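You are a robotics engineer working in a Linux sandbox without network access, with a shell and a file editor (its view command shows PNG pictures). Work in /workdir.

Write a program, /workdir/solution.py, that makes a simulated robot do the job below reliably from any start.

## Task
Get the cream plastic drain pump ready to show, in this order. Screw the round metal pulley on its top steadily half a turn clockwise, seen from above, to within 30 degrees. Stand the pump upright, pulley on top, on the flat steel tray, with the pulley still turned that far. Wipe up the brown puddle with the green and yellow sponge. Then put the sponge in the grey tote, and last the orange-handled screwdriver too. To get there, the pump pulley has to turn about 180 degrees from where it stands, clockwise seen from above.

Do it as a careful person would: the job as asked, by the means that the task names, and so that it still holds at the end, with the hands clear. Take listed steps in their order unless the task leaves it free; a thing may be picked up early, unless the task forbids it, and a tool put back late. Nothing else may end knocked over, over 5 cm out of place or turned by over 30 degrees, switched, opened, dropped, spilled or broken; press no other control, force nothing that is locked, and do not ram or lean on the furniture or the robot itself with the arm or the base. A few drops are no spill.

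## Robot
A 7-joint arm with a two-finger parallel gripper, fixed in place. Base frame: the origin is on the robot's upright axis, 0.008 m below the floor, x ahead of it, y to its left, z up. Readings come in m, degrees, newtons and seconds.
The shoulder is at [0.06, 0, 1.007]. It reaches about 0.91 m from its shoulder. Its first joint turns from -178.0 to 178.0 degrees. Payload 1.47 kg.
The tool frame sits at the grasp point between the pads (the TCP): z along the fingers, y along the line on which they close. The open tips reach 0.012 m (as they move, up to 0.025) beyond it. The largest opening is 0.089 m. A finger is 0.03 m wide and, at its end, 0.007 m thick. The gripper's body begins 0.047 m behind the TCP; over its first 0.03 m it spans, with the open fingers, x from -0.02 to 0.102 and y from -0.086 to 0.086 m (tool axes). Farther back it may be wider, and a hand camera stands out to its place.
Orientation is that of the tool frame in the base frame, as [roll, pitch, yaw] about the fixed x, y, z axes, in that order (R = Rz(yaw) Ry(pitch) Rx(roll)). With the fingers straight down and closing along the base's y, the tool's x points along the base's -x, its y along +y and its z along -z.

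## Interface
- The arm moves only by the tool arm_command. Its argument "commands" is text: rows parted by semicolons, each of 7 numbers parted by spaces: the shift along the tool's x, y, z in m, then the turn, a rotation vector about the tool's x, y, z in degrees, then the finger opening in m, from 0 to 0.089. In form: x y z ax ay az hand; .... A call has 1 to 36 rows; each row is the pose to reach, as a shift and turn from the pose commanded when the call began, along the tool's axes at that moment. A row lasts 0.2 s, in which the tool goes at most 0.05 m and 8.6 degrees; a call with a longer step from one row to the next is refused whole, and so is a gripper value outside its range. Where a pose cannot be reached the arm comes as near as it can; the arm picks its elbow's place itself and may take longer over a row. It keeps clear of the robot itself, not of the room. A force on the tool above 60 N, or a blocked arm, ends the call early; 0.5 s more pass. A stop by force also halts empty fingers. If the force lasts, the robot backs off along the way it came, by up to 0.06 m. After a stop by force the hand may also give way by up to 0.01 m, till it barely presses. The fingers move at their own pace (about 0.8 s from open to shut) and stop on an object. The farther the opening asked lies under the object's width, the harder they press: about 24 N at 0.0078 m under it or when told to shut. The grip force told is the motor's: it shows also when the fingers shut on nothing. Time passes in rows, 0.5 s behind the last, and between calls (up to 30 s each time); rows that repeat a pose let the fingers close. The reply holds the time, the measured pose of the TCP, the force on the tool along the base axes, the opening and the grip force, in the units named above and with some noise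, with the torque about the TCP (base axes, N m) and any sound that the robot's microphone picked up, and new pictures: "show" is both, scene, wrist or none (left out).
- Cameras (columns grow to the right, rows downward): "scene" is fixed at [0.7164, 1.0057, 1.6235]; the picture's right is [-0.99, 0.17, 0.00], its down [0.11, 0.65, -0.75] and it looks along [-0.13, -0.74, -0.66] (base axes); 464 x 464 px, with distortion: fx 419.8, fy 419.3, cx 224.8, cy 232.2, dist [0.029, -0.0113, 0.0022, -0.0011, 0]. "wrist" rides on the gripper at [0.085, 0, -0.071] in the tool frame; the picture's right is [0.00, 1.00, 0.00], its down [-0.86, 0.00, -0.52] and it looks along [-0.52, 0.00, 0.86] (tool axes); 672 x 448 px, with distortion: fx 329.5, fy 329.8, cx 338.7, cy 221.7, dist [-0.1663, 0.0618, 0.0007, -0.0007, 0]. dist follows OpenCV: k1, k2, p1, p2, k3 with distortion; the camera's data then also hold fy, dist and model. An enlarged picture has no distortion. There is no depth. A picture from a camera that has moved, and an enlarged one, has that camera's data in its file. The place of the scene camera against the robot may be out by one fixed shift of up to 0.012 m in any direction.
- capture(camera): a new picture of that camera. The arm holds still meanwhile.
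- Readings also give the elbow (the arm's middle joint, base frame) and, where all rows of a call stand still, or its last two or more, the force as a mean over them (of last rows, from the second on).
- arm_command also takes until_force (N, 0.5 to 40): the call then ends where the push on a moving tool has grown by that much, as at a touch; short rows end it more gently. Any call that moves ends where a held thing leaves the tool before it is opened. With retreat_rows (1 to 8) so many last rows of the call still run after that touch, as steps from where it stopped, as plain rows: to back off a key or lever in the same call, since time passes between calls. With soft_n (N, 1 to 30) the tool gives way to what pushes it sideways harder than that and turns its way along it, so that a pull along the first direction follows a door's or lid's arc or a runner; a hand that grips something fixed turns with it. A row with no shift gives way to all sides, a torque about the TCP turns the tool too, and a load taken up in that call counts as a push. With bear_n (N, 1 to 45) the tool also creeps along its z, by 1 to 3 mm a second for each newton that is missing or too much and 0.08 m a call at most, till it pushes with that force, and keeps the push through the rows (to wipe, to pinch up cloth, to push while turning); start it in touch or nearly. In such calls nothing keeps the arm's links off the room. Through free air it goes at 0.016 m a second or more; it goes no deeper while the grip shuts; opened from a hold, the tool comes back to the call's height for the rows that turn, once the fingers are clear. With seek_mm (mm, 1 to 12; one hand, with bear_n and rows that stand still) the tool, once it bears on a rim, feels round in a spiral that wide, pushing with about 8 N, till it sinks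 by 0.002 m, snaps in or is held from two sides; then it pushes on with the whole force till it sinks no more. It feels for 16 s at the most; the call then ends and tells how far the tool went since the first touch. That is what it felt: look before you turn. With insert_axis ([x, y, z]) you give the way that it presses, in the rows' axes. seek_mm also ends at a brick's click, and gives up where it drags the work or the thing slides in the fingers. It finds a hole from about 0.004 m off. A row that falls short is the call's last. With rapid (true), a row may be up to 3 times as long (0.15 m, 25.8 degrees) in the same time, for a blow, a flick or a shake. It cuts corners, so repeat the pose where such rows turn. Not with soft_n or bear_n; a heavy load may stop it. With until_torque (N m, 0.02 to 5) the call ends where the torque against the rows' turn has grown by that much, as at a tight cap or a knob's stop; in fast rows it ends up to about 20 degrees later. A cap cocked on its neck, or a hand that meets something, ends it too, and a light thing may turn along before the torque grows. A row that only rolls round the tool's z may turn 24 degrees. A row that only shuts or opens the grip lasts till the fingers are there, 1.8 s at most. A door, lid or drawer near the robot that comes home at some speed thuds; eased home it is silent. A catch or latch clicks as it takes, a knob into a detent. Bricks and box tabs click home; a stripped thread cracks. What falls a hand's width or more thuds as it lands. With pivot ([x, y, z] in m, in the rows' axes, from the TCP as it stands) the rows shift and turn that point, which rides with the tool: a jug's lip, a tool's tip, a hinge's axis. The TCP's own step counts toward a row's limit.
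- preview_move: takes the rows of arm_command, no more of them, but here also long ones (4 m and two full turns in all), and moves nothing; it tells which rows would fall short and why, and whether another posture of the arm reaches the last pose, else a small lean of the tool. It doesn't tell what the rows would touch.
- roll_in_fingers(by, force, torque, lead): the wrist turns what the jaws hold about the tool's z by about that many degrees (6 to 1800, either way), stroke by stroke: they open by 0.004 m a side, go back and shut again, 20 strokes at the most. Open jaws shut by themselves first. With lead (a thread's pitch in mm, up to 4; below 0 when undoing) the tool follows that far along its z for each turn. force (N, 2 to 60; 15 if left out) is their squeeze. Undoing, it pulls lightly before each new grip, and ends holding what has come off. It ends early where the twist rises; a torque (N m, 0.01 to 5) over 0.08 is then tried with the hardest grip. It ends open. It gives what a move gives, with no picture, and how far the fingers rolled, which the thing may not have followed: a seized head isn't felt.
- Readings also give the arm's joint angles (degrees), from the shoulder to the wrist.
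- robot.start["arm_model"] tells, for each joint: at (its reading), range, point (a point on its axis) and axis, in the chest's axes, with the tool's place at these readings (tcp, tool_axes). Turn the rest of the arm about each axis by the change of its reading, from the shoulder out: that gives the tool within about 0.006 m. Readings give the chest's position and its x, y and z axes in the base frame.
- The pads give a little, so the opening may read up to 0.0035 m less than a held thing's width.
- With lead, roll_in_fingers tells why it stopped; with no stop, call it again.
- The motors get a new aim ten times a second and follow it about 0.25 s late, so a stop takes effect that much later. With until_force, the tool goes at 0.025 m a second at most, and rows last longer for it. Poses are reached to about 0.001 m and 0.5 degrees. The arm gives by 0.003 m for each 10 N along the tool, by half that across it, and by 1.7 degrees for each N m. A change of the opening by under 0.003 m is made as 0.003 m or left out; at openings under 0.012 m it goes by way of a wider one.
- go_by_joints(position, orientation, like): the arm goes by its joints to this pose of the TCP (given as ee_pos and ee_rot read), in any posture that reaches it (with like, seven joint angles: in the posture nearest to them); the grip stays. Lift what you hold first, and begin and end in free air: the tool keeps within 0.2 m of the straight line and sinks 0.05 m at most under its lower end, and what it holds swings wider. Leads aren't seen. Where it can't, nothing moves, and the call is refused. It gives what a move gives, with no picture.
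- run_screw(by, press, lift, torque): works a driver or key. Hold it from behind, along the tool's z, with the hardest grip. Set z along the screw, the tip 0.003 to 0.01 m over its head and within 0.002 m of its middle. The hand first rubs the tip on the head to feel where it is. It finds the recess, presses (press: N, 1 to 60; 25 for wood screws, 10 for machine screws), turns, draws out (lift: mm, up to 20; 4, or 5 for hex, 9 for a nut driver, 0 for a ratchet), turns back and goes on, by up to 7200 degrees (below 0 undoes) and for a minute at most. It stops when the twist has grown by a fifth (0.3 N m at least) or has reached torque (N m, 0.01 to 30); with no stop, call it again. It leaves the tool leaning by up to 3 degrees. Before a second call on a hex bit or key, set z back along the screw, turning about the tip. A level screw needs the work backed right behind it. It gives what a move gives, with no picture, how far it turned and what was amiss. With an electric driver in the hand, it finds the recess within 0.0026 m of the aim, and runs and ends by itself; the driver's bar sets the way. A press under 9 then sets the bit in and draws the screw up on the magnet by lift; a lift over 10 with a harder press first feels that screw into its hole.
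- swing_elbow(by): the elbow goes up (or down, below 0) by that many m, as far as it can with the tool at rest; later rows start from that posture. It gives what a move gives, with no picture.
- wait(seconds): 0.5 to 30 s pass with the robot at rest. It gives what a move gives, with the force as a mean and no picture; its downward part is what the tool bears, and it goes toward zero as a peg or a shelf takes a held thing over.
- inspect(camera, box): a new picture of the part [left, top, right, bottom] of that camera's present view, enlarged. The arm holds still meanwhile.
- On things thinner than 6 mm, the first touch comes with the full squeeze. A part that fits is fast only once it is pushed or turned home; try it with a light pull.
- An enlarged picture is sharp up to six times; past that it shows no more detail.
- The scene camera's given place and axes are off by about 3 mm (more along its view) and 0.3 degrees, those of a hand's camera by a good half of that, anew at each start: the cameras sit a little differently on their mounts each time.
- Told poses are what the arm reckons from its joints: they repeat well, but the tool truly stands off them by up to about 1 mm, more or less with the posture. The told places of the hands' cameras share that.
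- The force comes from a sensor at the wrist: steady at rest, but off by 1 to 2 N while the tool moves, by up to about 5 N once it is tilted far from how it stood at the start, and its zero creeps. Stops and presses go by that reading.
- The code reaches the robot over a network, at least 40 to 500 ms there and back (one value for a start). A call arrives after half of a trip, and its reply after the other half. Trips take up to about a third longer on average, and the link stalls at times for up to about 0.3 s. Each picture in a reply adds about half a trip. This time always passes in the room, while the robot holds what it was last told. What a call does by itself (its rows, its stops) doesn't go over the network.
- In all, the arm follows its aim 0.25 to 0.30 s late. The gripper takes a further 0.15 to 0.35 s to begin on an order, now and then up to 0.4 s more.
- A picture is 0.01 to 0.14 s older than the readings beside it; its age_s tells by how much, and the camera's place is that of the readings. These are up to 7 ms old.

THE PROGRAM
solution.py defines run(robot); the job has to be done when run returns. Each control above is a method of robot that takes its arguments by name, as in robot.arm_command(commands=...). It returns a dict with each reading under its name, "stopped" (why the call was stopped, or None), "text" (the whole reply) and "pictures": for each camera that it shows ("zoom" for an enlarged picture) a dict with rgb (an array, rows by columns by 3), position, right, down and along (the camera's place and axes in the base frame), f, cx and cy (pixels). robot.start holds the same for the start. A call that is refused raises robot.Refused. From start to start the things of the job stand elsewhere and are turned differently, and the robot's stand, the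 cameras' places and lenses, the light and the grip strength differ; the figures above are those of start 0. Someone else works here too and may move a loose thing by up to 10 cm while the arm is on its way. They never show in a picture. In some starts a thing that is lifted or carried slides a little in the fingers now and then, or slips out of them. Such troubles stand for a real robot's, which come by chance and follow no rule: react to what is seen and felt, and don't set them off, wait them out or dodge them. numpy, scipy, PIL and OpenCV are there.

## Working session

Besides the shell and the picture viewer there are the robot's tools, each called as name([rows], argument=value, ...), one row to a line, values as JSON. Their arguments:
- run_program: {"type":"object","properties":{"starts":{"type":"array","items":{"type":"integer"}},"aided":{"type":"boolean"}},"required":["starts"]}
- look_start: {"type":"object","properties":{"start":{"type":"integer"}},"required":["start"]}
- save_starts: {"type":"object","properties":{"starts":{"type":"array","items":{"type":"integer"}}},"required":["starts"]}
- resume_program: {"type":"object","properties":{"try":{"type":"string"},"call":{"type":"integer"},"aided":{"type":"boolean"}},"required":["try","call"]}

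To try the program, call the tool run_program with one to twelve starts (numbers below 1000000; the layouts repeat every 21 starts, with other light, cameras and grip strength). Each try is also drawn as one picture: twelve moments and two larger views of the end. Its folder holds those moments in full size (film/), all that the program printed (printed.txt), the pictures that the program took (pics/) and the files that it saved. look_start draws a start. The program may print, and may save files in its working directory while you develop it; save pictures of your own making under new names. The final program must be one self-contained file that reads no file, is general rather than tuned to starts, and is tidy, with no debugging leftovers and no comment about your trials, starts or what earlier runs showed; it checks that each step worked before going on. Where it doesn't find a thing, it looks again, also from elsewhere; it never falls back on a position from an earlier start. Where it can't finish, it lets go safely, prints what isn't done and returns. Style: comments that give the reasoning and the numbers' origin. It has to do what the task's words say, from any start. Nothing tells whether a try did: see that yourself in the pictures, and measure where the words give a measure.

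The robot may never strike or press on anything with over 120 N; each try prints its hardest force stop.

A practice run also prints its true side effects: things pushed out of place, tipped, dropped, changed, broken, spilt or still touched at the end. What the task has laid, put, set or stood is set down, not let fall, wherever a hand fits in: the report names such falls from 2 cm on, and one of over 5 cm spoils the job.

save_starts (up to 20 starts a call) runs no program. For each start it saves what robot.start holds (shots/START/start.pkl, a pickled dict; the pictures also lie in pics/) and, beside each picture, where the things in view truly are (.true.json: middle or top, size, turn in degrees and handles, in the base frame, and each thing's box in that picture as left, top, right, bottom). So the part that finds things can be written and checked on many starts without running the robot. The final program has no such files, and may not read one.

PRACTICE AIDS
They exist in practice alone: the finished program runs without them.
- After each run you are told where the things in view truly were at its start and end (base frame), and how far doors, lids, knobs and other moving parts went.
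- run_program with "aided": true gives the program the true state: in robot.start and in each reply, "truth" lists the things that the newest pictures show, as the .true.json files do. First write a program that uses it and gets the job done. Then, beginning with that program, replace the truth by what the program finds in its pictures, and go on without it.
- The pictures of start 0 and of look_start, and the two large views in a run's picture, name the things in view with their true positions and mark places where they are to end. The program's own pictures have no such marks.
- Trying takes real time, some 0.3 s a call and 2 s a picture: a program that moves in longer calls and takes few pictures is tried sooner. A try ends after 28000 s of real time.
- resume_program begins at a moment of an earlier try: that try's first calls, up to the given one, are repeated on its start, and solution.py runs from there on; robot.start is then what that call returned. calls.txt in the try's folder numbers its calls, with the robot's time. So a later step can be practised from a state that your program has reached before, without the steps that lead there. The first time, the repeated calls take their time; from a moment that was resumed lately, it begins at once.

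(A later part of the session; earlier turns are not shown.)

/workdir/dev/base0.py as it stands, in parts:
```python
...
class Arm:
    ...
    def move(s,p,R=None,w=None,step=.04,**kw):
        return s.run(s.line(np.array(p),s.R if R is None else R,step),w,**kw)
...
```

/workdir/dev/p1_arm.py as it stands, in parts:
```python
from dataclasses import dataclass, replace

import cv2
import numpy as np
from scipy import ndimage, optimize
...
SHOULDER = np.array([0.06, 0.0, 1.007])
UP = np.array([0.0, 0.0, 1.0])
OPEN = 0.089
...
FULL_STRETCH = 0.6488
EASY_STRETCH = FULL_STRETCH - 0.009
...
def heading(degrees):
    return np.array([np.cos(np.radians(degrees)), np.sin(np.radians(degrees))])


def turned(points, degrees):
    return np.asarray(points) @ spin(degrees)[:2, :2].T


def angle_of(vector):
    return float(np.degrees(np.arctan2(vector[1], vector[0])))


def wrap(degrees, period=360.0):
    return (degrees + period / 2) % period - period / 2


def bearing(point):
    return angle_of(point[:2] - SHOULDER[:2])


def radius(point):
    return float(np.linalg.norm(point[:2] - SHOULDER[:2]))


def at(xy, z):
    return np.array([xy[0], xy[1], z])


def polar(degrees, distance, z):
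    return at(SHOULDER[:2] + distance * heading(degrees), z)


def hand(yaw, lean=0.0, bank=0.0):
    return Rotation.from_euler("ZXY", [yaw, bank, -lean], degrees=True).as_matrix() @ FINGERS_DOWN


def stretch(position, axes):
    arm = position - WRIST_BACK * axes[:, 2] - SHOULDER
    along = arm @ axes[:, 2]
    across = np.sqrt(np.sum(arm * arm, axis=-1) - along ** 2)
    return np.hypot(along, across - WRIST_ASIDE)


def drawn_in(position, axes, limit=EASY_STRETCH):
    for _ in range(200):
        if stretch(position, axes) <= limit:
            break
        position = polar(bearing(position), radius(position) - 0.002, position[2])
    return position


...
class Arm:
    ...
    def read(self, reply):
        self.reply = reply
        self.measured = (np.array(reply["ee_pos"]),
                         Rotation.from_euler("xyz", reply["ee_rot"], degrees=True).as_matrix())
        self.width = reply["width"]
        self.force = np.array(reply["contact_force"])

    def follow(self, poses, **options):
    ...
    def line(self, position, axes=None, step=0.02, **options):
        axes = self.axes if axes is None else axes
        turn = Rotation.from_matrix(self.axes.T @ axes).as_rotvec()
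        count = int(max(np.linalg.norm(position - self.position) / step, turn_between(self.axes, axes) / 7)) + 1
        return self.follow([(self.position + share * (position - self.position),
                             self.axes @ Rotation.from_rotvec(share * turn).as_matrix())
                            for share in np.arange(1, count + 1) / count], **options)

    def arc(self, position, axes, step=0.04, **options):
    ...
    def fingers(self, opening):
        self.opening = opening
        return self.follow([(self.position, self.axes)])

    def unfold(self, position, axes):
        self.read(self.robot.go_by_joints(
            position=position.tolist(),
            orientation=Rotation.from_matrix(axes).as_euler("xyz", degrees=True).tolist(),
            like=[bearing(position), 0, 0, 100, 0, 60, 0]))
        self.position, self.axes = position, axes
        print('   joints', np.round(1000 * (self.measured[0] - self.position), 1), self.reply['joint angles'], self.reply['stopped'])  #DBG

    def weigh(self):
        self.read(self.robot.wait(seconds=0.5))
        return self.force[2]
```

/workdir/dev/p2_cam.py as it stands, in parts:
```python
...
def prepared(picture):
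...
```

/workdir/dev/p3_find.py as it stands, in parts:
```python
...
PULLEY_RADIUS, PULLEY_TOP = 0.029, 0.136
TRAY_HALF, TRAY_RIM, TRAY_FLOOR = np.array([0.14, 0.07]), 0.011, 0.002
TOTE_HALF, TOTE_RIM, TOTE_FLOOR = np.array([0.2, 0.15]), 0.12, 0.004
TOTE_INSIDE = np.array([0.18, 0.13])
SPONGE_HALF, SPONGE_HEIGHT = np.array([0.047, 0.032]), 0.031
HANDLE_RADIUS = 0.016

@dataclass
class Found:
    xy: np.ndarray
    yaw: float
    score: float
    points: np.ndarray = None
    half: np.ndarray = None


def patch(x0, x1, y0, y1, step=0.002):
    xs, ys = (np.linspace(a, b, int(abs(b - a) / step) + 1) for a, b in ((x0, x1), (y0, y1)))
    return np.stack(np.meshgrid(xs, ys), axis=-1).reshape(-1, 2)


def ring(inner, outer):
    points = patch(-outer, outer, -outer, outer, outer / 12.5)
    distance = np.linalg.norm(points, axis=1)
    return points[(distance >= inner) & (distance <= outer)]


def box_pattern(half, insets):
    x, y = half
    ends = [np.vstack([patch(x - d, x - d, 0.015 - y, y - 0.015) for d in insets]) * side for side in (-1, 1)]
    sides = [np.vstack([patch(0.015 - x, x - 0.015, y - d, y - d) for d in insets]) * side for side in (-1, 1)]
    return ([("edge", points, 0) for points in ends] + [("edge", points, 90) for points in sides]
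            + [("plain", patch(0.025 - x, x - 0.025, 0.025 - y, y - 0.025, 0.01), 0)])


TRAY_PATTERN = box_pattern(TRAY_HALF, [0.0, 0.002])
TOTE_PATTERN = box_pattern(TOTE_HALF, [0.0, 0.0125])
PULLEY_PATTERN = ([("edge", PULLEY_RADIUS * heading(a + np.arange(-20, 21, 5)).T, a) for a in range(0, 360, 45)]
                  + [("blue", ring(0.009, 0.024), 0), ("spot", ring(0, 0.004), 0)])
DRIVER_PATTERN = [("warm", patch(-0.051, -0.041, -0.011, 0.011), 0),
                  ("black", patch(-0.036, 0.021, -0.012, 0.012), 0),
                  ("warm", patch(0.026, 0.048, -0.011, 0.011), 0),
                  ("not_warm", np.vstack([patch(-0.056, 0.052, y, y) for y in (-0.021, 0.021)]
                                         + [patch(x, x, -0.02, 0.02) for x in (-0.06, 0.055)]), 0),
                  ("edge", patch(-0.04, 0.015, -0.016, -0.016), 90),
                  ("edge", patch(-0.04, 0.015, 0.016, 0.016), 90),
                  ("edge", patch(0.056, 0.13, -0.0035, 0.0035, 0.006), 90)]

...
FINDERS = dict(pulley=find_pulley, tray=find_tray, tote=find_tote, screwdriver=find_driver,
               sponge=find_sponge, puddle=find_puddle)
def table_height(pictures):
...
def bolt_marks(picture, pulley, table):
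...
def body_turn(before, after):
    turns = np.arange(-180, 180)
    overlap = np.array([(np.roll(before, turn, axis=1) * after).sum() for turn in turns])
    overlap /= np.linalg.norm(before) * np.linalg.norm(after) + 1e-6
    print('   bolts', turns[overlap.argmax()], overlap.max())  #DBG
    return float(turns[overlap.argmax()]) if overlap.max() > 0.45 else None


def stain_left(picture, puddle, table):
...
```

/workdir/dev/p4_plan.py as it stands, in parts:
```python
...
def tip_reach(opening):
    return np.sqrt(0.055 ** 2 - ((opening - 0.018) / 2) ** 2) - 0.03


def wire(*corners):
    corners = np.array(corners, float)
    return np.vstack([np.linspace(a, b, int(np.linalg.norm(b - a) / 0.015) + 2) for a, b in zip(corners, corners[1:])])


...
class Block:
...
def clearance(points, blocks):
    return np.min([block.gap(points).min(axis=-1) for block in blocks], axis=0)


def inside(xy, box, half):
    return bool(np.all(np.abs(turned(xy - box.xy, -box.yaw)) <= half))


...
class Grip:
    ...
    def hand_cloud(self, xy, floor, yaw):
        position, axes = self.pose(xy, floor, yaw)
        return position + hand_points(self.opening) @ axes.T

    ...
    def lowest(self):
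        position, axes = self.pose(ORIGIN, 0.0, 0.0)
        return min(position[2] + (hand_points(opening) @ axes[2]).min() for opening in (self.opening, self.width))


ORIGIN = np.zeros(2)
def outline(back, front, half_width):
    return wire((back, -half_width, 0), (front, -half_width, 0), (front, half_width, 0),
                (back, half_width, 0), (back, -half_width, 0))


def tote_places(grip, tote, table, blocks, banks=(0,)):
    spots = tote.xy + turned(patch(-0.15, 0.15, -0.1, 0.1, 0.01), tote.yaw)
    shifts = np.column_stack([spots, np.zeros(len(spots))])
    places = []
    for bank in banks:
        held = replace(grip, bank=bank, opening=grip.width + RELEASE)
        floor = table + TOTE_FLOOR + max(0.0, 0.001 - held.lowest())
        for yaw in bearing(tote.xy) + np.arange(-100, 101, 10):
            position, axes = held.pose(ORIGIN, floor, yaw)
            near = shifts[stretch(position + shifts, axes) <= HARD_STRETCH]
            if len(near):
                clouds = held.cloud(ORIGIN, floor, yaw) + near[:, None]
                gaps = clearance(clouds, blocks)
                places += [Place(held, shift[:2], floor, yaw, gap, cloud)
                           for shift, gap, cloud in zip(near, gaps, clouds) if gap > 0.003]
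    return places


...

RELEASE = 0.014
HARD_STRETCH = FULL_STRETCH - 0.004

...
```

```bash
cd /workdir; python3 - <<'E'
s=open('dev/p4_plan.py').read()
a=s.index('def tote_places'); 
s=s[:a]+'''@dataclass
class Place:
    grip: Grip
    xy: np.ndarray
    floor: float
    yaw: float
    gap: float = 0.0

    def pose(self):
        return self.grip.pose(self.xy, self.floor, self.yaw)

    def cloud(self):
        return self.grip.cloud(self.xy, self.floor, self.yaw)


RELEASE = 0.014
HARD_STRETCH = FULL_STRETCH - 0.005
AMPLE = 0.03


def tote_places(grip, tote, table, others=()):
    blocks = [Block(tote.xy, tote.yaw, TOTE_INSIDE, table + TOTE_RIM, hollow=True), *others]
    spots = tote.xy + turned(patch(-0.15, 0.15, -0.1, 0.1, 0.0075), tote.yaw)
    shifts = np.column_stack([spots, np.zeros(len(spots))])
    grip, floor = replace(grip, bank=0.0), table + TOTE_FLOOR
    places = []
    for yaw in bearing(tote.xy) + np.arange(-70, 71, 10):
        position, axes = grip.pose(ORIGIN, floor, yaw)
        near = shifts[stretch(position + shifts, axes) <= HARD_STRETCH]
        if len(near):
            gaps = clearance(grip.cloud(ORIGIN, floor, yaw) + near[:, None], blocks)
            places += [Place(grip, shift[:2], floor, yaw, gap) for shift, gap in zip(near, gaps) if gap > 0.002]
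    return places


def sponge_grip(lean, bank=0.0, width=2 * SPONGE_HALF[1], height=SPONGE_HEIGHT):
    return Grip(lean, 0.011, 0.7 * width, height - 0.011, width + 0.018, bank, outline(-SPONGE_HALF[0], *SPONGE_HALF))


def sponge_pick(sponge, floor, blocks):
    on_edge = sponge.half[1] < 0.024
    width, height = (SPONGE_HEIGHT, 2 * SPONGE_HALF[1]) if on_edge else (2 * SPONGE_HALF[1], SPONGE_HEIGHT)
    options = []
    for yaw, lean, bank in product((sponge.yaw, sponge.yaw + 180), range(0, 51, 5), (0, -6, 6, -12, 12)):
        pick = Place(sponge_grip(lean, bank, width, height), sponge.xy, floor, yaw)
        aside = abs(wrap(yaw - bearing(sponge.xy)))
        if aside <= 135 and stretch(*pick.pose()) <= HARD_STRETCH:
            gap = clearance(pick.grip.hand_cloud(pick.xy, floor, yaw), blocks)
            cost = abs(lean - 32) + 5 * abs(bank) + aside / 30 + 4000 * max(0.0, 0.006 - gap)
            options.append((cost, pick))
    return cheapest(options)


def cheapest(options):
    return min(options, key=lambda option: option[0])[1] if options else None


HANDLE_HOLDS = [(0.0, 0.032), (-0.02, 0.032)]
OTHER_HOLDS = [(-0.035, 0.032), (0.037, 0.025), (0.075, 0.007)]


@lru_cache(maxsize=None)
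def driver_grip(along, thickness, sense, lean, bank):
    load = np.vstack([outline(-0.055, 0.05, HANDLE_RADIUS), wire((0.05, 0, 0.012), (0.15, 0, 0.012))])
    opening = thickness + np.interp(abs(bank), [0, 20], [0.026, 0.015])
    grip = Grip(lean, 0.0, thickness, HANDLE_RADIUS, opening, bank, (load - [along, 0, 0]) * [sense, 1, 1])
    return replace(grip, depth=(grip.lowest() - 0.0015) / np.cos(np.radians(bank)))


def driver_picks(driver, floor, blocks, holds, banks, least_depth, limit=HARD_STRETCH):
    for (along, thickness), sense, lean, bank in product(holds, (1, -1), range(0, 56, 5), banks):
        grip = driver_grip(along, thickness, sense, lean, bank)
        pick = Place(grip, driver.xy + along * heading(driver.yaw), floor, driver.yaw + 90 * (1 - sense))
        if (grip.depth >= least_depth and abs(wrap(pick.yaw - bearing(pick.xy))) <= 135
                and stretch(*pick.pose()) <= limit):
            pick.gap = clearance(grip.hand_cloud(pick.xy, floor, pick.yaw), blocks)
            if pick.gap > 0.003:
                yield pick, along, sense


def wipe_lanes(points, grip, table, blocks):
    centre = points.mean(axis=0)
    cover = SPONGE_HALF - 0.007
    options = []
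    for aside in range(-90, 91, 15):
        yaw = bearing(centre) + aside
        local = turned(points - centre, -yaw)
        low, high = local.min(axis=0), local.max(axis=0)
        spread = max(0.0, (high[0] - low[0]) / 2 - cover[0] + 0.006)
        count = 1 if spread == 0 else int(2 * spread / cover[0]) + 2
        position, axes = grip.pose(ORIGIN, table, yaw)
        cloud = replace(grip, opening=grip.width + 0.004).cloud(ORIGIN, table, yaw)
        swing = max(0.025, (high[1] - low[1]) / 2 - 0.005)
        ys = (low[1] + high[1]) / 2 + np.linspace(-swing, swing, 21)
        lanes, covered = [], np.zeros(len(local), bool)
        for x in (low[0] + high[0]) / 2 + np.linspace(-spread, spread, count):
            shifts = np.array([at(centre + turned([x, y], yaw), 0.0) for y in ys])
            free = ((clearance(cloud + shifts[:, None], blocks) > 0.007)
                    & (stretch(position + shifts, axes) <= HARD_STRETCH))
            labels, runs = ndimage.label(free)
            if runs:
                run = np.flatnonzero(labels == 1 + np.bincount(labels)[1:].argmax())
                lanes.append(shifts[run[[0, -1]], :2])
                covered |= ((np.abs(local[:, 0] - x) <= cover[0]) & (local[:, 1] >= ys[run[0]] - cover[1])
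                            & (local[:, 1] <= ys[run[-1]] + cover[1]))
        if lanes:
            length = np.mean([np.linalg.norm(lane[1] - lane[0]) for lane in lanes]) / (2 * swing)
            options.append((abs(aside) / 900 - covered.mean() - 0.1 * length, (yaw, lanes)))
    return cheapest(options)
'''
s=s.replace("RELEASE = 0.014\n","")
open('dev/p4_plan.py','w').write(s)
s=open('dev/p1_arm.py').read()
s=s.replace("dataclass, replace\n","dataclass, replace\nfrom functools import lru_cache\nfrom itertools import product\n")
open('dev/p1_arm.py','w').write(s)
s=open('dev/p3_find.py').read()
s=s.replace("TOTE_INSIDE = np.array([0.18, 0.13])","TOTE_INSIDE = np.array([0.1825, 0.1325])")
open('dev/p3_find.py','w').write(s)
E
cat > dev/p5_job.py <<'E'


# ---------------------------------------------------------------- the job
TRAVEL = 0.2
TOUCH = 3.5


class Unfinished(Exception):
    pass


class Job:
    def __init__(self, robot):
        self.robot = robot
        self.arm = Arm(robot)
        self.table = None
        self.where = {}
        self.holding = None
        self.turn = 0.0
        self.marks = None

    # ---- getting about and looking

    def rise(self):
        arm = self.arm
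        if arm.position[2] < self.table + TRAVEL - 0.005:
            return arm.line(drawn_in(at(arm.position, self.table + TRAVEL), arm.axes), step=0.025)
        return None

    def travel(self, position, axes, step=0.04):
        return self.rise() or self.arm.arc(position, axes, step)

    def picture(self):
        reply = self.robot.capture(camera="wrist")
        log_shot(self, reply)  #DBG
        return prepared(reply["pictures"]["wrist"])

    def view(self, xy, height, aside=0.0):
        turn = bearing(xy) + np.degrees(aside / radius(xy))
        for lean in range(35, 56):
            axes = hand(turn, lean)
            position = polar(turn, radius(xy) - height / 4 - (lean - 35) * 0.005, self.table + height)
            if stretch(position, axes) <= EASY_STRETCH - 0.01:
                break
        self.arm.opening = self.arm.opening if self.holding else OPEN
        self.travel(position, axes)
        return self.picture()

    def survey(self, names):
        for turns, distance in ((range(-90, 91, 30), 0.47), (range(135, -136, -30), 0.56)):
            pictures = []
            for turn in turns:
                self.arm.arc(polar(turn, distance, SHOULDER[2] + 0.25), hand(turn, 42))
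                pictures.append(self.picture())
            if self.table is None:
                self.table = table_height(pictures)
            found = {name: FINDERS[name](pictures, self.table, SHOULDER[:2], 1.05) for name in names}
            self.where.update({name: thing for name, thing in found.items() if thing})
            [log_found(self, n, f) for n, f in found.items()]  #DBG
            names = [name for name in names if not found[name]]
            if not names:
                return
        raise Unfinished("I cannot find the " + " or the ".join(names))

    def locate(self, name, within=0.13):
        height = dict(pulley=0.25, tray=0.25, tote=0.45).get(name, TRAVEL)
        sides = dict(tray=(-0.07, 0.07), tote=(-0.07, 0.07)).get(name, (0.0,))
        for attempt in range(3):
            near = self.where[name].xy
            found = FINDERS[name]([self.view(near, height, aside) for aside in sides], self.table, near, within)
            log_found(self, name, found)  #DBG
            if found:
                self.where[name] = found
                if np.linalg.norm(found.xy - near) < 0.03:
                    return found
                continue
            pictures = [self.view(near, 0.42, aside) for aside in (-0.15, 0.15)]
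            found = FINDERS[name](pictures, self.table, near, 0.3)
            log_found(self, name, found)  #DBG
            if found and attempt == 0:
                self.where[name] = found
            else:
                self.survey([name])
        raise Unfinished(f"I cannot make out the {name} from close by")

    def blocks(self, *names):
        table, blocks = self.table, []
        for name in names:
            thing = self.where[name]
            if name == "pulley":
                blocks += [Block(thing.xy, 0, ORIGIN, table + 0.095, 0.125),
                           Block(thing.xy, 0, ORIGIN, table + PULLEY_TOP + TRAY_FLOOR, 0.045)]
            elif name == "screwdriver":
                blocks += [Block(thing.xy, thing.yaw, np.array([0.038, 0.0]), table + 0.032, 0.017),
                           Block(thing.xy + 0.1 * heading(thing.yaw), thing.yaw, np.array([0.05, 0.004]), table + 0.02)]
            else:
                half, top = dict(tray=(TRAY_HALF, TRAY_RIM), tote=(TOTE_HALF, TOTE_RIM),
                                 sponge=(SPONGE_HALF, SPONGE_HEIGHT + TOTE_FLOOR))[name]
                blocks.append(Block(thing.xy, thing.yaw, half, table + top))
        return blocks

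    # ---- taking and leaving things

    def approach(self, pick, name, slack=0.005):
        arm = self.arm
        position, axes = pick.pose()
        over = drawn_in(position + 0.045 * (UP - axes[:, 2]), axes)
        arm.opening = OPEN
        self.travel(at(over, max(over[2], self.table + TRAVEL)), axes)
        if arm.line(over, axes):
            return False
        before = self.where[name]
        found = FINDERS[name]([self.picture()], pick.floor, before.xy, 0.03)
        log_found(self, name, found)  #DBG
        if not found:
            return False
        self.where[name] = found
        if np.linalg.norm(found.xy - before.xy) > 0.012 or (name != "pulley" and abs(wrap(found.yaw - before.yaw, 180)) > 8):
            return False
        arm.opening = pick.grip.opening
        if arm.line(position + 0.4 * (over - position), step=0.012):
            return False
        if arm.line(position, step=0.004, until_force=TOUCH + 1):
            if np.linalg.norm(arm.position - position) > 0.006:
                return False
            arm.line(arm.position + 0.002 * UP)
        return True

    def grasp(self, grip, name):
        arm = self.arm
        arm.fingers(grip.width if name == "sponge" else 0.0)
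        self.holding = name
        if self.holds() and abs(arm.width - grip.width) < 0.007:
            return True
        self.release(grip.opening)
        return False

    def holds(self):
        arm = self.arm
        if self.holding and not (arm.width > 0.003 and arm.reply["finger_force"] > 2):
            print(f"The {self.holding} has left the fingers.")
            self.holding = None
        return self.holding is not None

    def release(self, opening):
        arm = self.arm
        arm.fingers(opening)
        self.holding = None
        arm.line(drawn_in(arm.position + 0.025 * (UP - arm.axes[:, 2]), arm.axes, HARD_STRETCH), step=0.012)

    def lost(self, name):
        if self.holds():
            return False
        self.where[name] = replace(self.where[name], xy=self.arm.position[:2])
        return True

    # ---- the steps

    def get_bearings(self):
        arm = self.arm
        turn = bearing(arm.position)
        arm.unfold(polar(turn, 0.47, SHOULDER[2] + 0.25), hand(turn, 42))
        self.survey(list(FINDERS))
        for _ in range(3):
            tray = self.locate("tray")
            arm.opening = 0.02
            floor = at(tray.xy, self.table + TRAY_FLOOR + tip_reach(arm.opening))
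            axes = hand(bearing(floor))
            floor = drawn_in(floor, axes)
            self.travel(at(floor, self.table + TRAVEL), axes)
            arm.line(floor + 0.025 * UP, step=0.03)
            touched = arm.line(floor - 0.015 * UP, step=0.003, until_force=TOUCH)
            error = arm.measured[0][2] - floor[2]
            print('   touch', error, self.table + error)  #DBG
            self.rise()
            if touched and abs(error) < 0.012:
                self.table += error
                return
        raise Unfinished("the tray is not where the camera puts it")

    def pulley_grip(self, lean):
        return Grip(lean, 0.014, 2 * PULLEY_RADIUS, PULLEY_TOP - 0.008, 0.08)

    def pump_floor(self):
        return self.table + TRAY_FLOOR * inside(self.where["pulley"].xy, self.where["tray"], TRAY_HALF)

    def read_body(self):
        self.locate("pulley")
        picture = self.view(self.where["pulley"].xy, 0.25)
        marks = bolt_marks(picture, self.where["pulley"].xy, self.pump_floor())
        crept = 0.0 if self.marks is None else body_turn(self.marks, marks)
        self.turn += crept or 0.0
        self.marks = marks
        print('   TURN', self.turn, log_truth('pump pulley', 'now'), log_truth('drain pump', 'yaw'))  #DBG

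    def stroke_plan(self, xy, degrees):
        least = int(np.ceil(abs(degrees) / 60))
        for count, lean in product(range(least, 3 * least + 1), range(45, 66, 5)):
            ends = bearing(xy) + np.array([0.5, -0.5]) * degrees / count
            grip = self.pulley_grip(lean)
            if all(stretch(*grip.pose(xy, self.pump_floor(), yaw)) <= EASY_STRETCH for yaw in ends):
                return grip, count, ends
        raise Unfinished("the pulley is out of reach")

    def turn_pulley(self):
        arm = self.arm
        for _ in range(7):
            self.read_body()
            rest = 180 - self.turn
            if abs(rest) < 10:
                return
            xy, floor = self.where["pulley"].xy, self.pump_floor()
            grip, count, (begin, end) = self.stroke_plan(xy, rest)

            def sweep(a, b, step, press=0.0):
                return [grip.pose(xy, floor - press, yaw) for yaw in np.linspace(a, b, int(abs(b - a) / step) + 2)]

            if not self.approach(Place(grip, xy, floor, begin), "pulley"):
                continue
            for stroke in range(count):
                if (stroke and arm.follow(sweep(end, begin, 6))) or not self.grasp(grip, "pulley"):
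                    break
                stopped = arm.follow(sweep(begin, end, 3, press=0.0007))
                self.turn += wrap(begin - angle_of(arm.measured[1][:, 0]))
                arm.fingers(grip.opening)
                print('   TURN', self.turn, log_truth('pump pulley', 'now', arm.reply), log_truth('drain pump', 'yaw', arm.reply))  #DBG
                if stopped:
                    break
            self.release(grip.opening)
        raise Unfinished(f"the pulley has turned by about {self.turn:.0f} degrees only")

    def pump_on_tray(self):
        return inside(self.where["pulley"].xy, self.where["tray"], np.array([0.05, 0.009]))

    def stand_pump(self):
        arm = self.arm
        for _ in range(7):
            tray, pulley = self.locate("tray"), self.locate("pulley")
            if self.pump_on_tray():
                return self.turn_pulley()
            grip, yaw = self.stroke_plan(pulley.xy, 1)[0], bearing(pulley.xy)
            if not self.approach(Place(grip, pulley.xy, self.pump_floor(), yaw), "pulley"):
                continue
            empty = arm.weigh()
            if not self.grasp(grip, "pulley"):
                continue
            goal = grip.pose(tray.xy, self.table + TRAY_FLOOR, yaw)[0]
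            over = goal + 0.024 * UP
            stopped = arm.line(at(arm.position, over[2]), step=0.008) or arm.line(over, step=0.015)
            if self.lost("pulley"):
                self.release(OPEN)
                continue
            arm.line(at(arm.position if stopped else goal, goal[2] - 0.01), step=0.003, until_force=TOUCH - 0.5)
            for _ in range(12):
                if not self.holds() or arm.weigh() > empty - 1.5:
                    break
                arm.line(arm.position - 0.001 * UP)
            self.release(grip.opening)
        raise Unfinished("the pump does not stand in the middle of the tray")

    def take_sponge(self):
        for _ in range(5):
            if self.holding == "sponge":
                return
            sponge = self.locate("sponge")
            floor = self.table + TRAY_FLOOR * inside(sponge.xy, self.where["tray"], TRAY_HALF)
            pick = sponge_pick(sponge, floor, self.blocks("pulley", "tray", "tote", "screwdriver"))
            if not pick:
                raise Unfinished("the sponge is out of reach")
            print('   PICK', pick.grip.lean, pick.grip.bank, wrap(pick.yaw - bearing(pick.xy)))  #DBG
            if self.approach(pick, "sponge") and self.grasp(pick.grip, "sponge"):
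                self.grip = replace(pick.grip, bank=0.0)
                self.arm.line(drawn_in(self.arm.position + 0.05 * UP, self.arm.axes), step=0.015)
                self.lost("sponge")
        if self.holding != "sponge":
            raise Unfinished("I cannot get hold of the sponge")

    def wipe_once(self, points):
        arm, grip = self.arm, self.grip
        plan = wipe_lanes(points, grip, self.table, self.blocks("pulley", "tray", "tote", "screwdriver"))
        if not plan:
            raise Unfinished("the sponge cannot get at the puddle")
        yaw, lanes = plan
        print('   WIPE', wrap(yaw - bearing(lanes[0][0])), np.round(lanes, 3).tolist())  #DBG
        path = [xy for k, lane in enumerate(lanes) for xy in lane[::(-1) ** k]]
        path += path[-2::-1]
        down, axes = grip.pose(path[0], self.table, yaw)
        if self.travel(at(down, self.table + TRAVEL), axes, 0.03) or arm.line(down + 0.025 * UP, step=0.025):
            return
        arm.line(down - 0.005 * UP, step=0.003, until_force=TOUCH)
        for _ in range(3):
            if not self.holds():
                return
            free = arm.force[2]
            break
        level = max(arm.position[2] - 0.003, down[2] - 0.005)
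        for xy in path:
            if arm.line(at(grip.pose(xy, self.table, yaw)[0], level), step=0.012):
                return

    def wipe_puddle(self):
        puddle = self.locate("puddle")
        self.locate("screwdriver")
        self.bare_spot = (puddle.xy + self.where["sponge"].xy) / 2
        points = puddle.points
        for _ in range(7):
            self.take_sponge()
            self.wipe_once(points)
            if self.lost("sponge"):
                self.release(OPEN)
                continue
            picture = self.view(polar(bearing(puddle.xy), radius(puddle.xy) - 0.13, 0)[:2], TRAVEL + 0.03)
            if self.lost("sponge"):
                continue
            points = stain_left(picture, puddle, self.table)
            print('   LEFT', len(points), len(puddle.points))  #DBG
            if len(points) < 0.005 * len(puddle.points):
                return
        raise Unfinished("some of the puddle is left")

    def in_tote(self, name):
        return inside(self.where[name].xy, self.where["tote"], TOTE_INSIDE)

    def set_down(self, place, name):
        arm = self.arm
        position, axes = place.pose()
        stopped = (self.travel(at(position, self.table + TRAVEL), axes, 0.03)
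                   or arm.line(position + 0.004 * UP, step=0.005, until_force=TOUCH + 1))
        if self.lost(name):
            return
        if not stopped:
            arm.line(position - 0.004 * UP, step=0.002, until_force=TOUCH - 0.5)
        if arm.position[2] - position[2] < 0.025:
            self.release(place.grip.opening)
            self.where[name] = replace(self.where[name], xy=place.xy)
        self.rise()

    def stow_sponge(self):
        for _ in range(6):
            tote = self.locate("tote")
            if self.holding is None or self.lost("sponge"):
                self.locate("sponge")
                if self.in_tote("sponge"):
                    return
                self.take_sponge()
            places = tote_places(self.grip, tote, self.table)
            if not places:
                raise Unfinished("the tote is out of reach")
            later = [p for p in tote_places(driver_grip(0.0, 0.032, 1, 30, 0), tote, self.table)]
            place = sponge_place(places, later, self.table)
            print('   PLACE', place.xy, wrap(place.yaw - bearing(place.xy)), place.gap)  #DBG
            self.set_down(place, "sponge")
        raise Unfinished("the sponge is not in the tote")

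    def stow_driver(self):
        for _ in range(8):
            driver = self.locate("screwdriver")
            if self.in_tote("screwdriver"):
                return
            tote, blocks = self.where["tote"], self.blocks("pulley", "tray", "tote")

            @lru_cache(maxsize=None)
            def place_for(along, sense, lean):
                places = tote_places(driver_grip(along, 0.032, sense, lean, 0), tote, self.table, self.blocks("sponge"))
                return cheapest([(abs(wrap(p.yaw - bearing(p.xy))) / 2e4 - p.gap, p) for p in places])

            def carry_plan(lying, limit=HARD_STRETCH):
                options = []
                for pick, along, sense in driver_picks(lying, self.table, blocks, HANDLE_HOLDS, range(-15, 16, 5), 0.008, limit):
                    place = place_for(along, sense, pick.grip.lean)
                    if place and place.gap > 0.005:
                        cost = (pick.grip.lean / 1e4 - along / 4 - 2 * pick.grip.depth
                                - min(place.gap, AMPLE) - min(pick.gap, 0.01))
                        options.append((cost, (pick, replace(place, grip=replace(pick.grip, bank=0.0)))))
                return cheapest(options)

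            plan = carry_plan(driver)
            if plan:
                pick, place = plan
                print('   PICK', pick.grip.lean, pick.grip.bank, pick.grip.depth, wrap(pick.yaw - bearing(pick.xy)), 'PLACE', place.xy, wrap(place.yaw - bearing(place.xy)), place.gap)  #DBG
                if self.approach(pick, "screwdriver") and self.grasp(pick.grip, "screwdriver"):
                    self.set_down(place, "screwdriver")
            else:
                self.draw_driver(driver, blocks, lambda lying: carry_plan(lying, HARD_STRETCH - 0.02))
        raise Unfinished("the screwdriver is not in the tote")

    def draw_driver(self, driver, blocks, will_do):
        arm = self.arm
        options = [(abs(along) / 50 + pick.grip.lean / 1e5 - min(pick.grip.depth, 0.012), (pick, along))
                   for pick, along, _ in driver_picks(driver, self.table, blocks, HANDLE_HOLDS + OTHER_HOLDS,
                                                      range(-55, 56, 5), -0.006)]
        if not options:
            raise Unfinished("the screwdriver is out of reach")
        pick, along = cheapest(options)
        grip, way = pick.grip, self.bare_spot - driver.xy
        moves = sorted(product(np.linspace(0, 1, 9), range(-120, 121, 15)),
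                       key=lambda move: move[0] * np.linalg.norm(way) + abs(move[1]) / 600)
        for share, turn in moves:
            steps = np.linspace(0, 1, int(max(share * np.linalg.norm(way) / 0.012, abs(turn) / 4)) + 2)
            path = [Place(grip, driver.xy + k * share * way + along * heading(driver.yaw + k * turn),
                          self.table + 0.005, pick.yaw + k * turn) for k in steps]
            lying = Found(driver.xy + share * way, driver.yaw + turn, 1.0)
            if (all(stretch(*p.pose()) <= HARD_STRETCH and abs(wrap(p.yaw - bearing(p.xy))) <= 150 for p in path)
                    and all(clearance(p.cloud(), blocks) > 0.005 for p in path[2:]) and will_do(lying)):
                break
        else:
            raise Unfinished("I find no way to take the screwdriver to the tote")
        print('   DRAW', along, grip.lean, grip.bank, grip.depth, wrap(pick.yaw - bearing(pick.xy)), share * np.linalg.norm(way), turn)  #DBG
        if self.approach(pick, "screwdriver") and self.grasp(grip, "screwdriver"):
            arm.follow([p.pose() for p in path])
            if not self.lost("screwdriver"):
                arm.line(arm.position - 0.005 * UP, step=0.002, until_force=TOUCH)
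                self.where["screwdriver"] = lying
            self.release(grip.opening)

    def let_go(self):
        arm = self.arm
        if self.holding:
            arm.line(at(arm.position, self.table), step=0.005, until_force=TOUCH + 1)
            self.release(min(OPEN, arm.width + 0.03))
        if self.table is not None:
            self.rise()


def sponge_place(places, later, table):
    def sample(items):
        items = sorted(items, key=lambda p: -p.gap)
        items = [p for p in items if p.gap >= min(AMPLE, 0.4 * items[0].gap)]
        return items[::len(items) // 250 + 1]

    if not later:
        return max(places, key=lambda p: p.gap)
    later = sample(later)
    clouds, gaps = np.array([p.cloud() for p in later]), np.array([p.gap for p in later])
    options = []
    for place in sample(places):
        block = Block(place.xy, place.yaw, SPONGE_HALF, table + TOTE_FLOOR + SPONGE_HEIGHT)
        room = np.minimum(gaps, clearance(clouds, [block]) + 0.005).max()
        options.append((abs(wrap(place.yaw - bearing(place.xy))) / 2e4 - min(place.gap, room), place))
    return cheapest(options)


def run(robot):
    job = Job(robot)
    steps = [("find the things", job.get_bearings), ("turn the pulley", job.turn_pulley),
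             ("stand the pump on the tray", job.stand_pump), ("wipe up the puddle", job.wipe_puddle),
             ("put the sponge in the tote", job.stow_sponge), ("put the screwdriver in the tote", job.stow_driver)]
    for index, (name, step) in enumerate(steps):
        try:
            step()
        except (Unfinished, robot.Refused) as reason:
            print(f"Stopped: {reason}. Not done: " + "; ".join(name for name, _ in steps[index:]) + ".")
            job.let_go()
            return
        print(f"Done: {name}.")
E
cat > dev/dbg.py <<'E'


# ---- development logging
import pickle, builtins, traceback
SHOTS=[]; TRUTH={}
_LOG=open('log.txt','w')
def print(*a):
    builtins.print(*a,file=_LOG,flush=True)
    if not str(a[0]).startswith(('   ','Done')): builtins.print(*a)
def tr(r):
    T={}
    for t in r.get('truth') or []: T.setdefault(t['name'],{}).update(t)
    return T
def log_shot(job,r):
    T=tr(r); TRUTH.update(T); a=job.arm
    SHOTS.append(dict(pic=r['pictures']['wrist'],tag=[f.name for f in traceback.extract_stack() if f.filename.endswith('solution.py')][1:-2],p=a.measured[0],R=a.measured[1],w=a.width,truth=T,table=job.table,holding=job.holding,where={n:(f.xy,f.yaw) for n,f in job.where.items()},found=[]))
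def log_found(job,name,f):
    t=TRUTH.get(dict(pulley='pump pulley',tray='steel tray inside',tote='sale box',screwdriver='cross screwdriver',sponge='sponge').get(name),{})
    SHOTS[-1]['found'].append((name,f and (f.xy,f.yaw,f.score)))
    print('   FOUND #%d'%(len(SHOTS)-1),name,f and (np.round(f.xy,4).tolist(),round(f.yaw),round(f.score,2),'' if f.half is None else np.round(f.half,3).tolist()),'true',t.get('handles',t.get('top',t.get('centre'))),t.get('yaw'))
def log_truth(n,k,r=None): return (tr(r) if r else TRUTH).get(n,{}).get(k)
_run=run
def run(robot):
    try: _run(robot)
    finally: pickle.dump(SHOTS,open('shots.pkl','wb'))
E
cat > dev/build.sh <<'E'
#!/bin/bash
cd /workdir
if [ "$1" = final ]; then cat dev/p[0-9]*.py | grep -v '#DBG' > solution.py; else cat dev/p[0-9]*.py dev/dbg.py > solution.py; fi
python3 -m py_compile solution.py && wc -l solution.py; rm -rf __pycache__
E
chmod +x dev/build.sh; dev/build.sh; df -h . | tail -1
```

```text
1144 solution.py
/dev/vda        252G  2.0G   80G   3% /
```

run_program(starts=[0,18], aided=true)

```text
start 0: the program ran to its end; ended at 408 s after 189 calls; force stops 0; side effects: sponge tipped; sponge on the floor; sponge was dropped, not set down; picture: runs/009_start0/film.png
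truly, at the start (base frame, m): pump pulley middle [0.834, 0.139, 0.892], turned to 0.0 degrees (shut 0.0, open 360.0); drain pump middle [0.845, 0.154, 0.823], turned 93.0 degrees; steel tray inside top [0.618, 0.031, 0.77], turned -177.0 degrees; sponge middle [0.545, 0.387, 0.784]; sale box top [0.758, -0.312, 0.772], turned -172.0 degrees; cross screwdriver middle [0.627, 0.547, 0.783], turned 70.0 degrees
truly, at the end (base frame, m): pump pulley middle [0.619, 0.03, 0.894], turned to -174.2 degrees (shut 0.0, open 360.0); drain pump middle [0.632, 0.043, 0.825], turned 88.0 degrees; sponge middle [0.046, 0.495, 0.024]; cross screwdriver middle [0.627, 0.547, 0.783], turned 70.0 degrees
truly, parts that move: pump pulley turns from 0 (shut) to 360 (open) degrees: 0 at the start, -174.2 to 0.2 on the way, -174.2 at the end; fifty cent push bar slides from 0 (shut) to 58 (open) mm: -0 at the start, -0 to -0 on the way, -0 at the end; seventy-five cent push bar slides from 0 (shut) to 58 (open) mm: -0 at the start, -0 to -0 on the way, -0 at the end; caster stem turns from 0 (shut) to 360 (open) degrees: -0 at the start, -0 to -0 on the way, -0 at the end
Stopped: I cannot make out the tote from close by. Not done: put the sponge in the tote; put the screwdriver in the tote.

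start 18: the program ran to its end; ended at 394 s after 203 calls; force stops 0; side effects: sponge tipped; sponge on the floor; sponge was dropped, not set down; picture: runs/009_start18/film.png
truly, at the start (base frame, m): pump pulley middle [0.765, -0.463, 0.884], turned to 0.0 degrees (shut 0.0, open 360.0); drain pump middle [0.784, -0.461, 0.814], turned 49.0 degrees; steel tray inside top [0.54, -0.378, 0.761], turned 122.0 degrees; sponge middle [0.652, -0.135, 0.776]; cross screwdriver middle [0.927, 0.024, 0.775], turned -84.0 degrees
truly, at the end (base frame, m): pump pulley middle [0.544, -0.378, 0.886], turned to -173.2 degrees (shut 0.0, open 360.0); drain pump middle [0.563, -0.377, 0.816], turned 42.0 degrees; sponge middle [-0.066, 0.525, 0.015]; cross screwdriver middle [0.927, 0.024, 0.775], turned -84.0 degrees
truly, parts that move: pump pulley turns from 0 (shut) to 360 (open) degrees: 0 at the start, -173.2 to 0 on the way, -173.2 at the end; seventy-five cent push bar slides from 0 (shut) to 58 (open) mm: -0 at the start, -0 to -0 on the way, -0 at the end; fifty cent push bar slides from 0 (shut) to 58 (open) mm: -0 at the start, -0 to -0 on the way, -0 at the end; caster stem turns from 0 (shut) to 360 (open) degrees: -0 at the start, -0 to -0 on the way, -0 at the end
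Stopped: I cannot make out the tote from close by. Not done: put the sponge in the tote; put the screwdriver in the tote.
```

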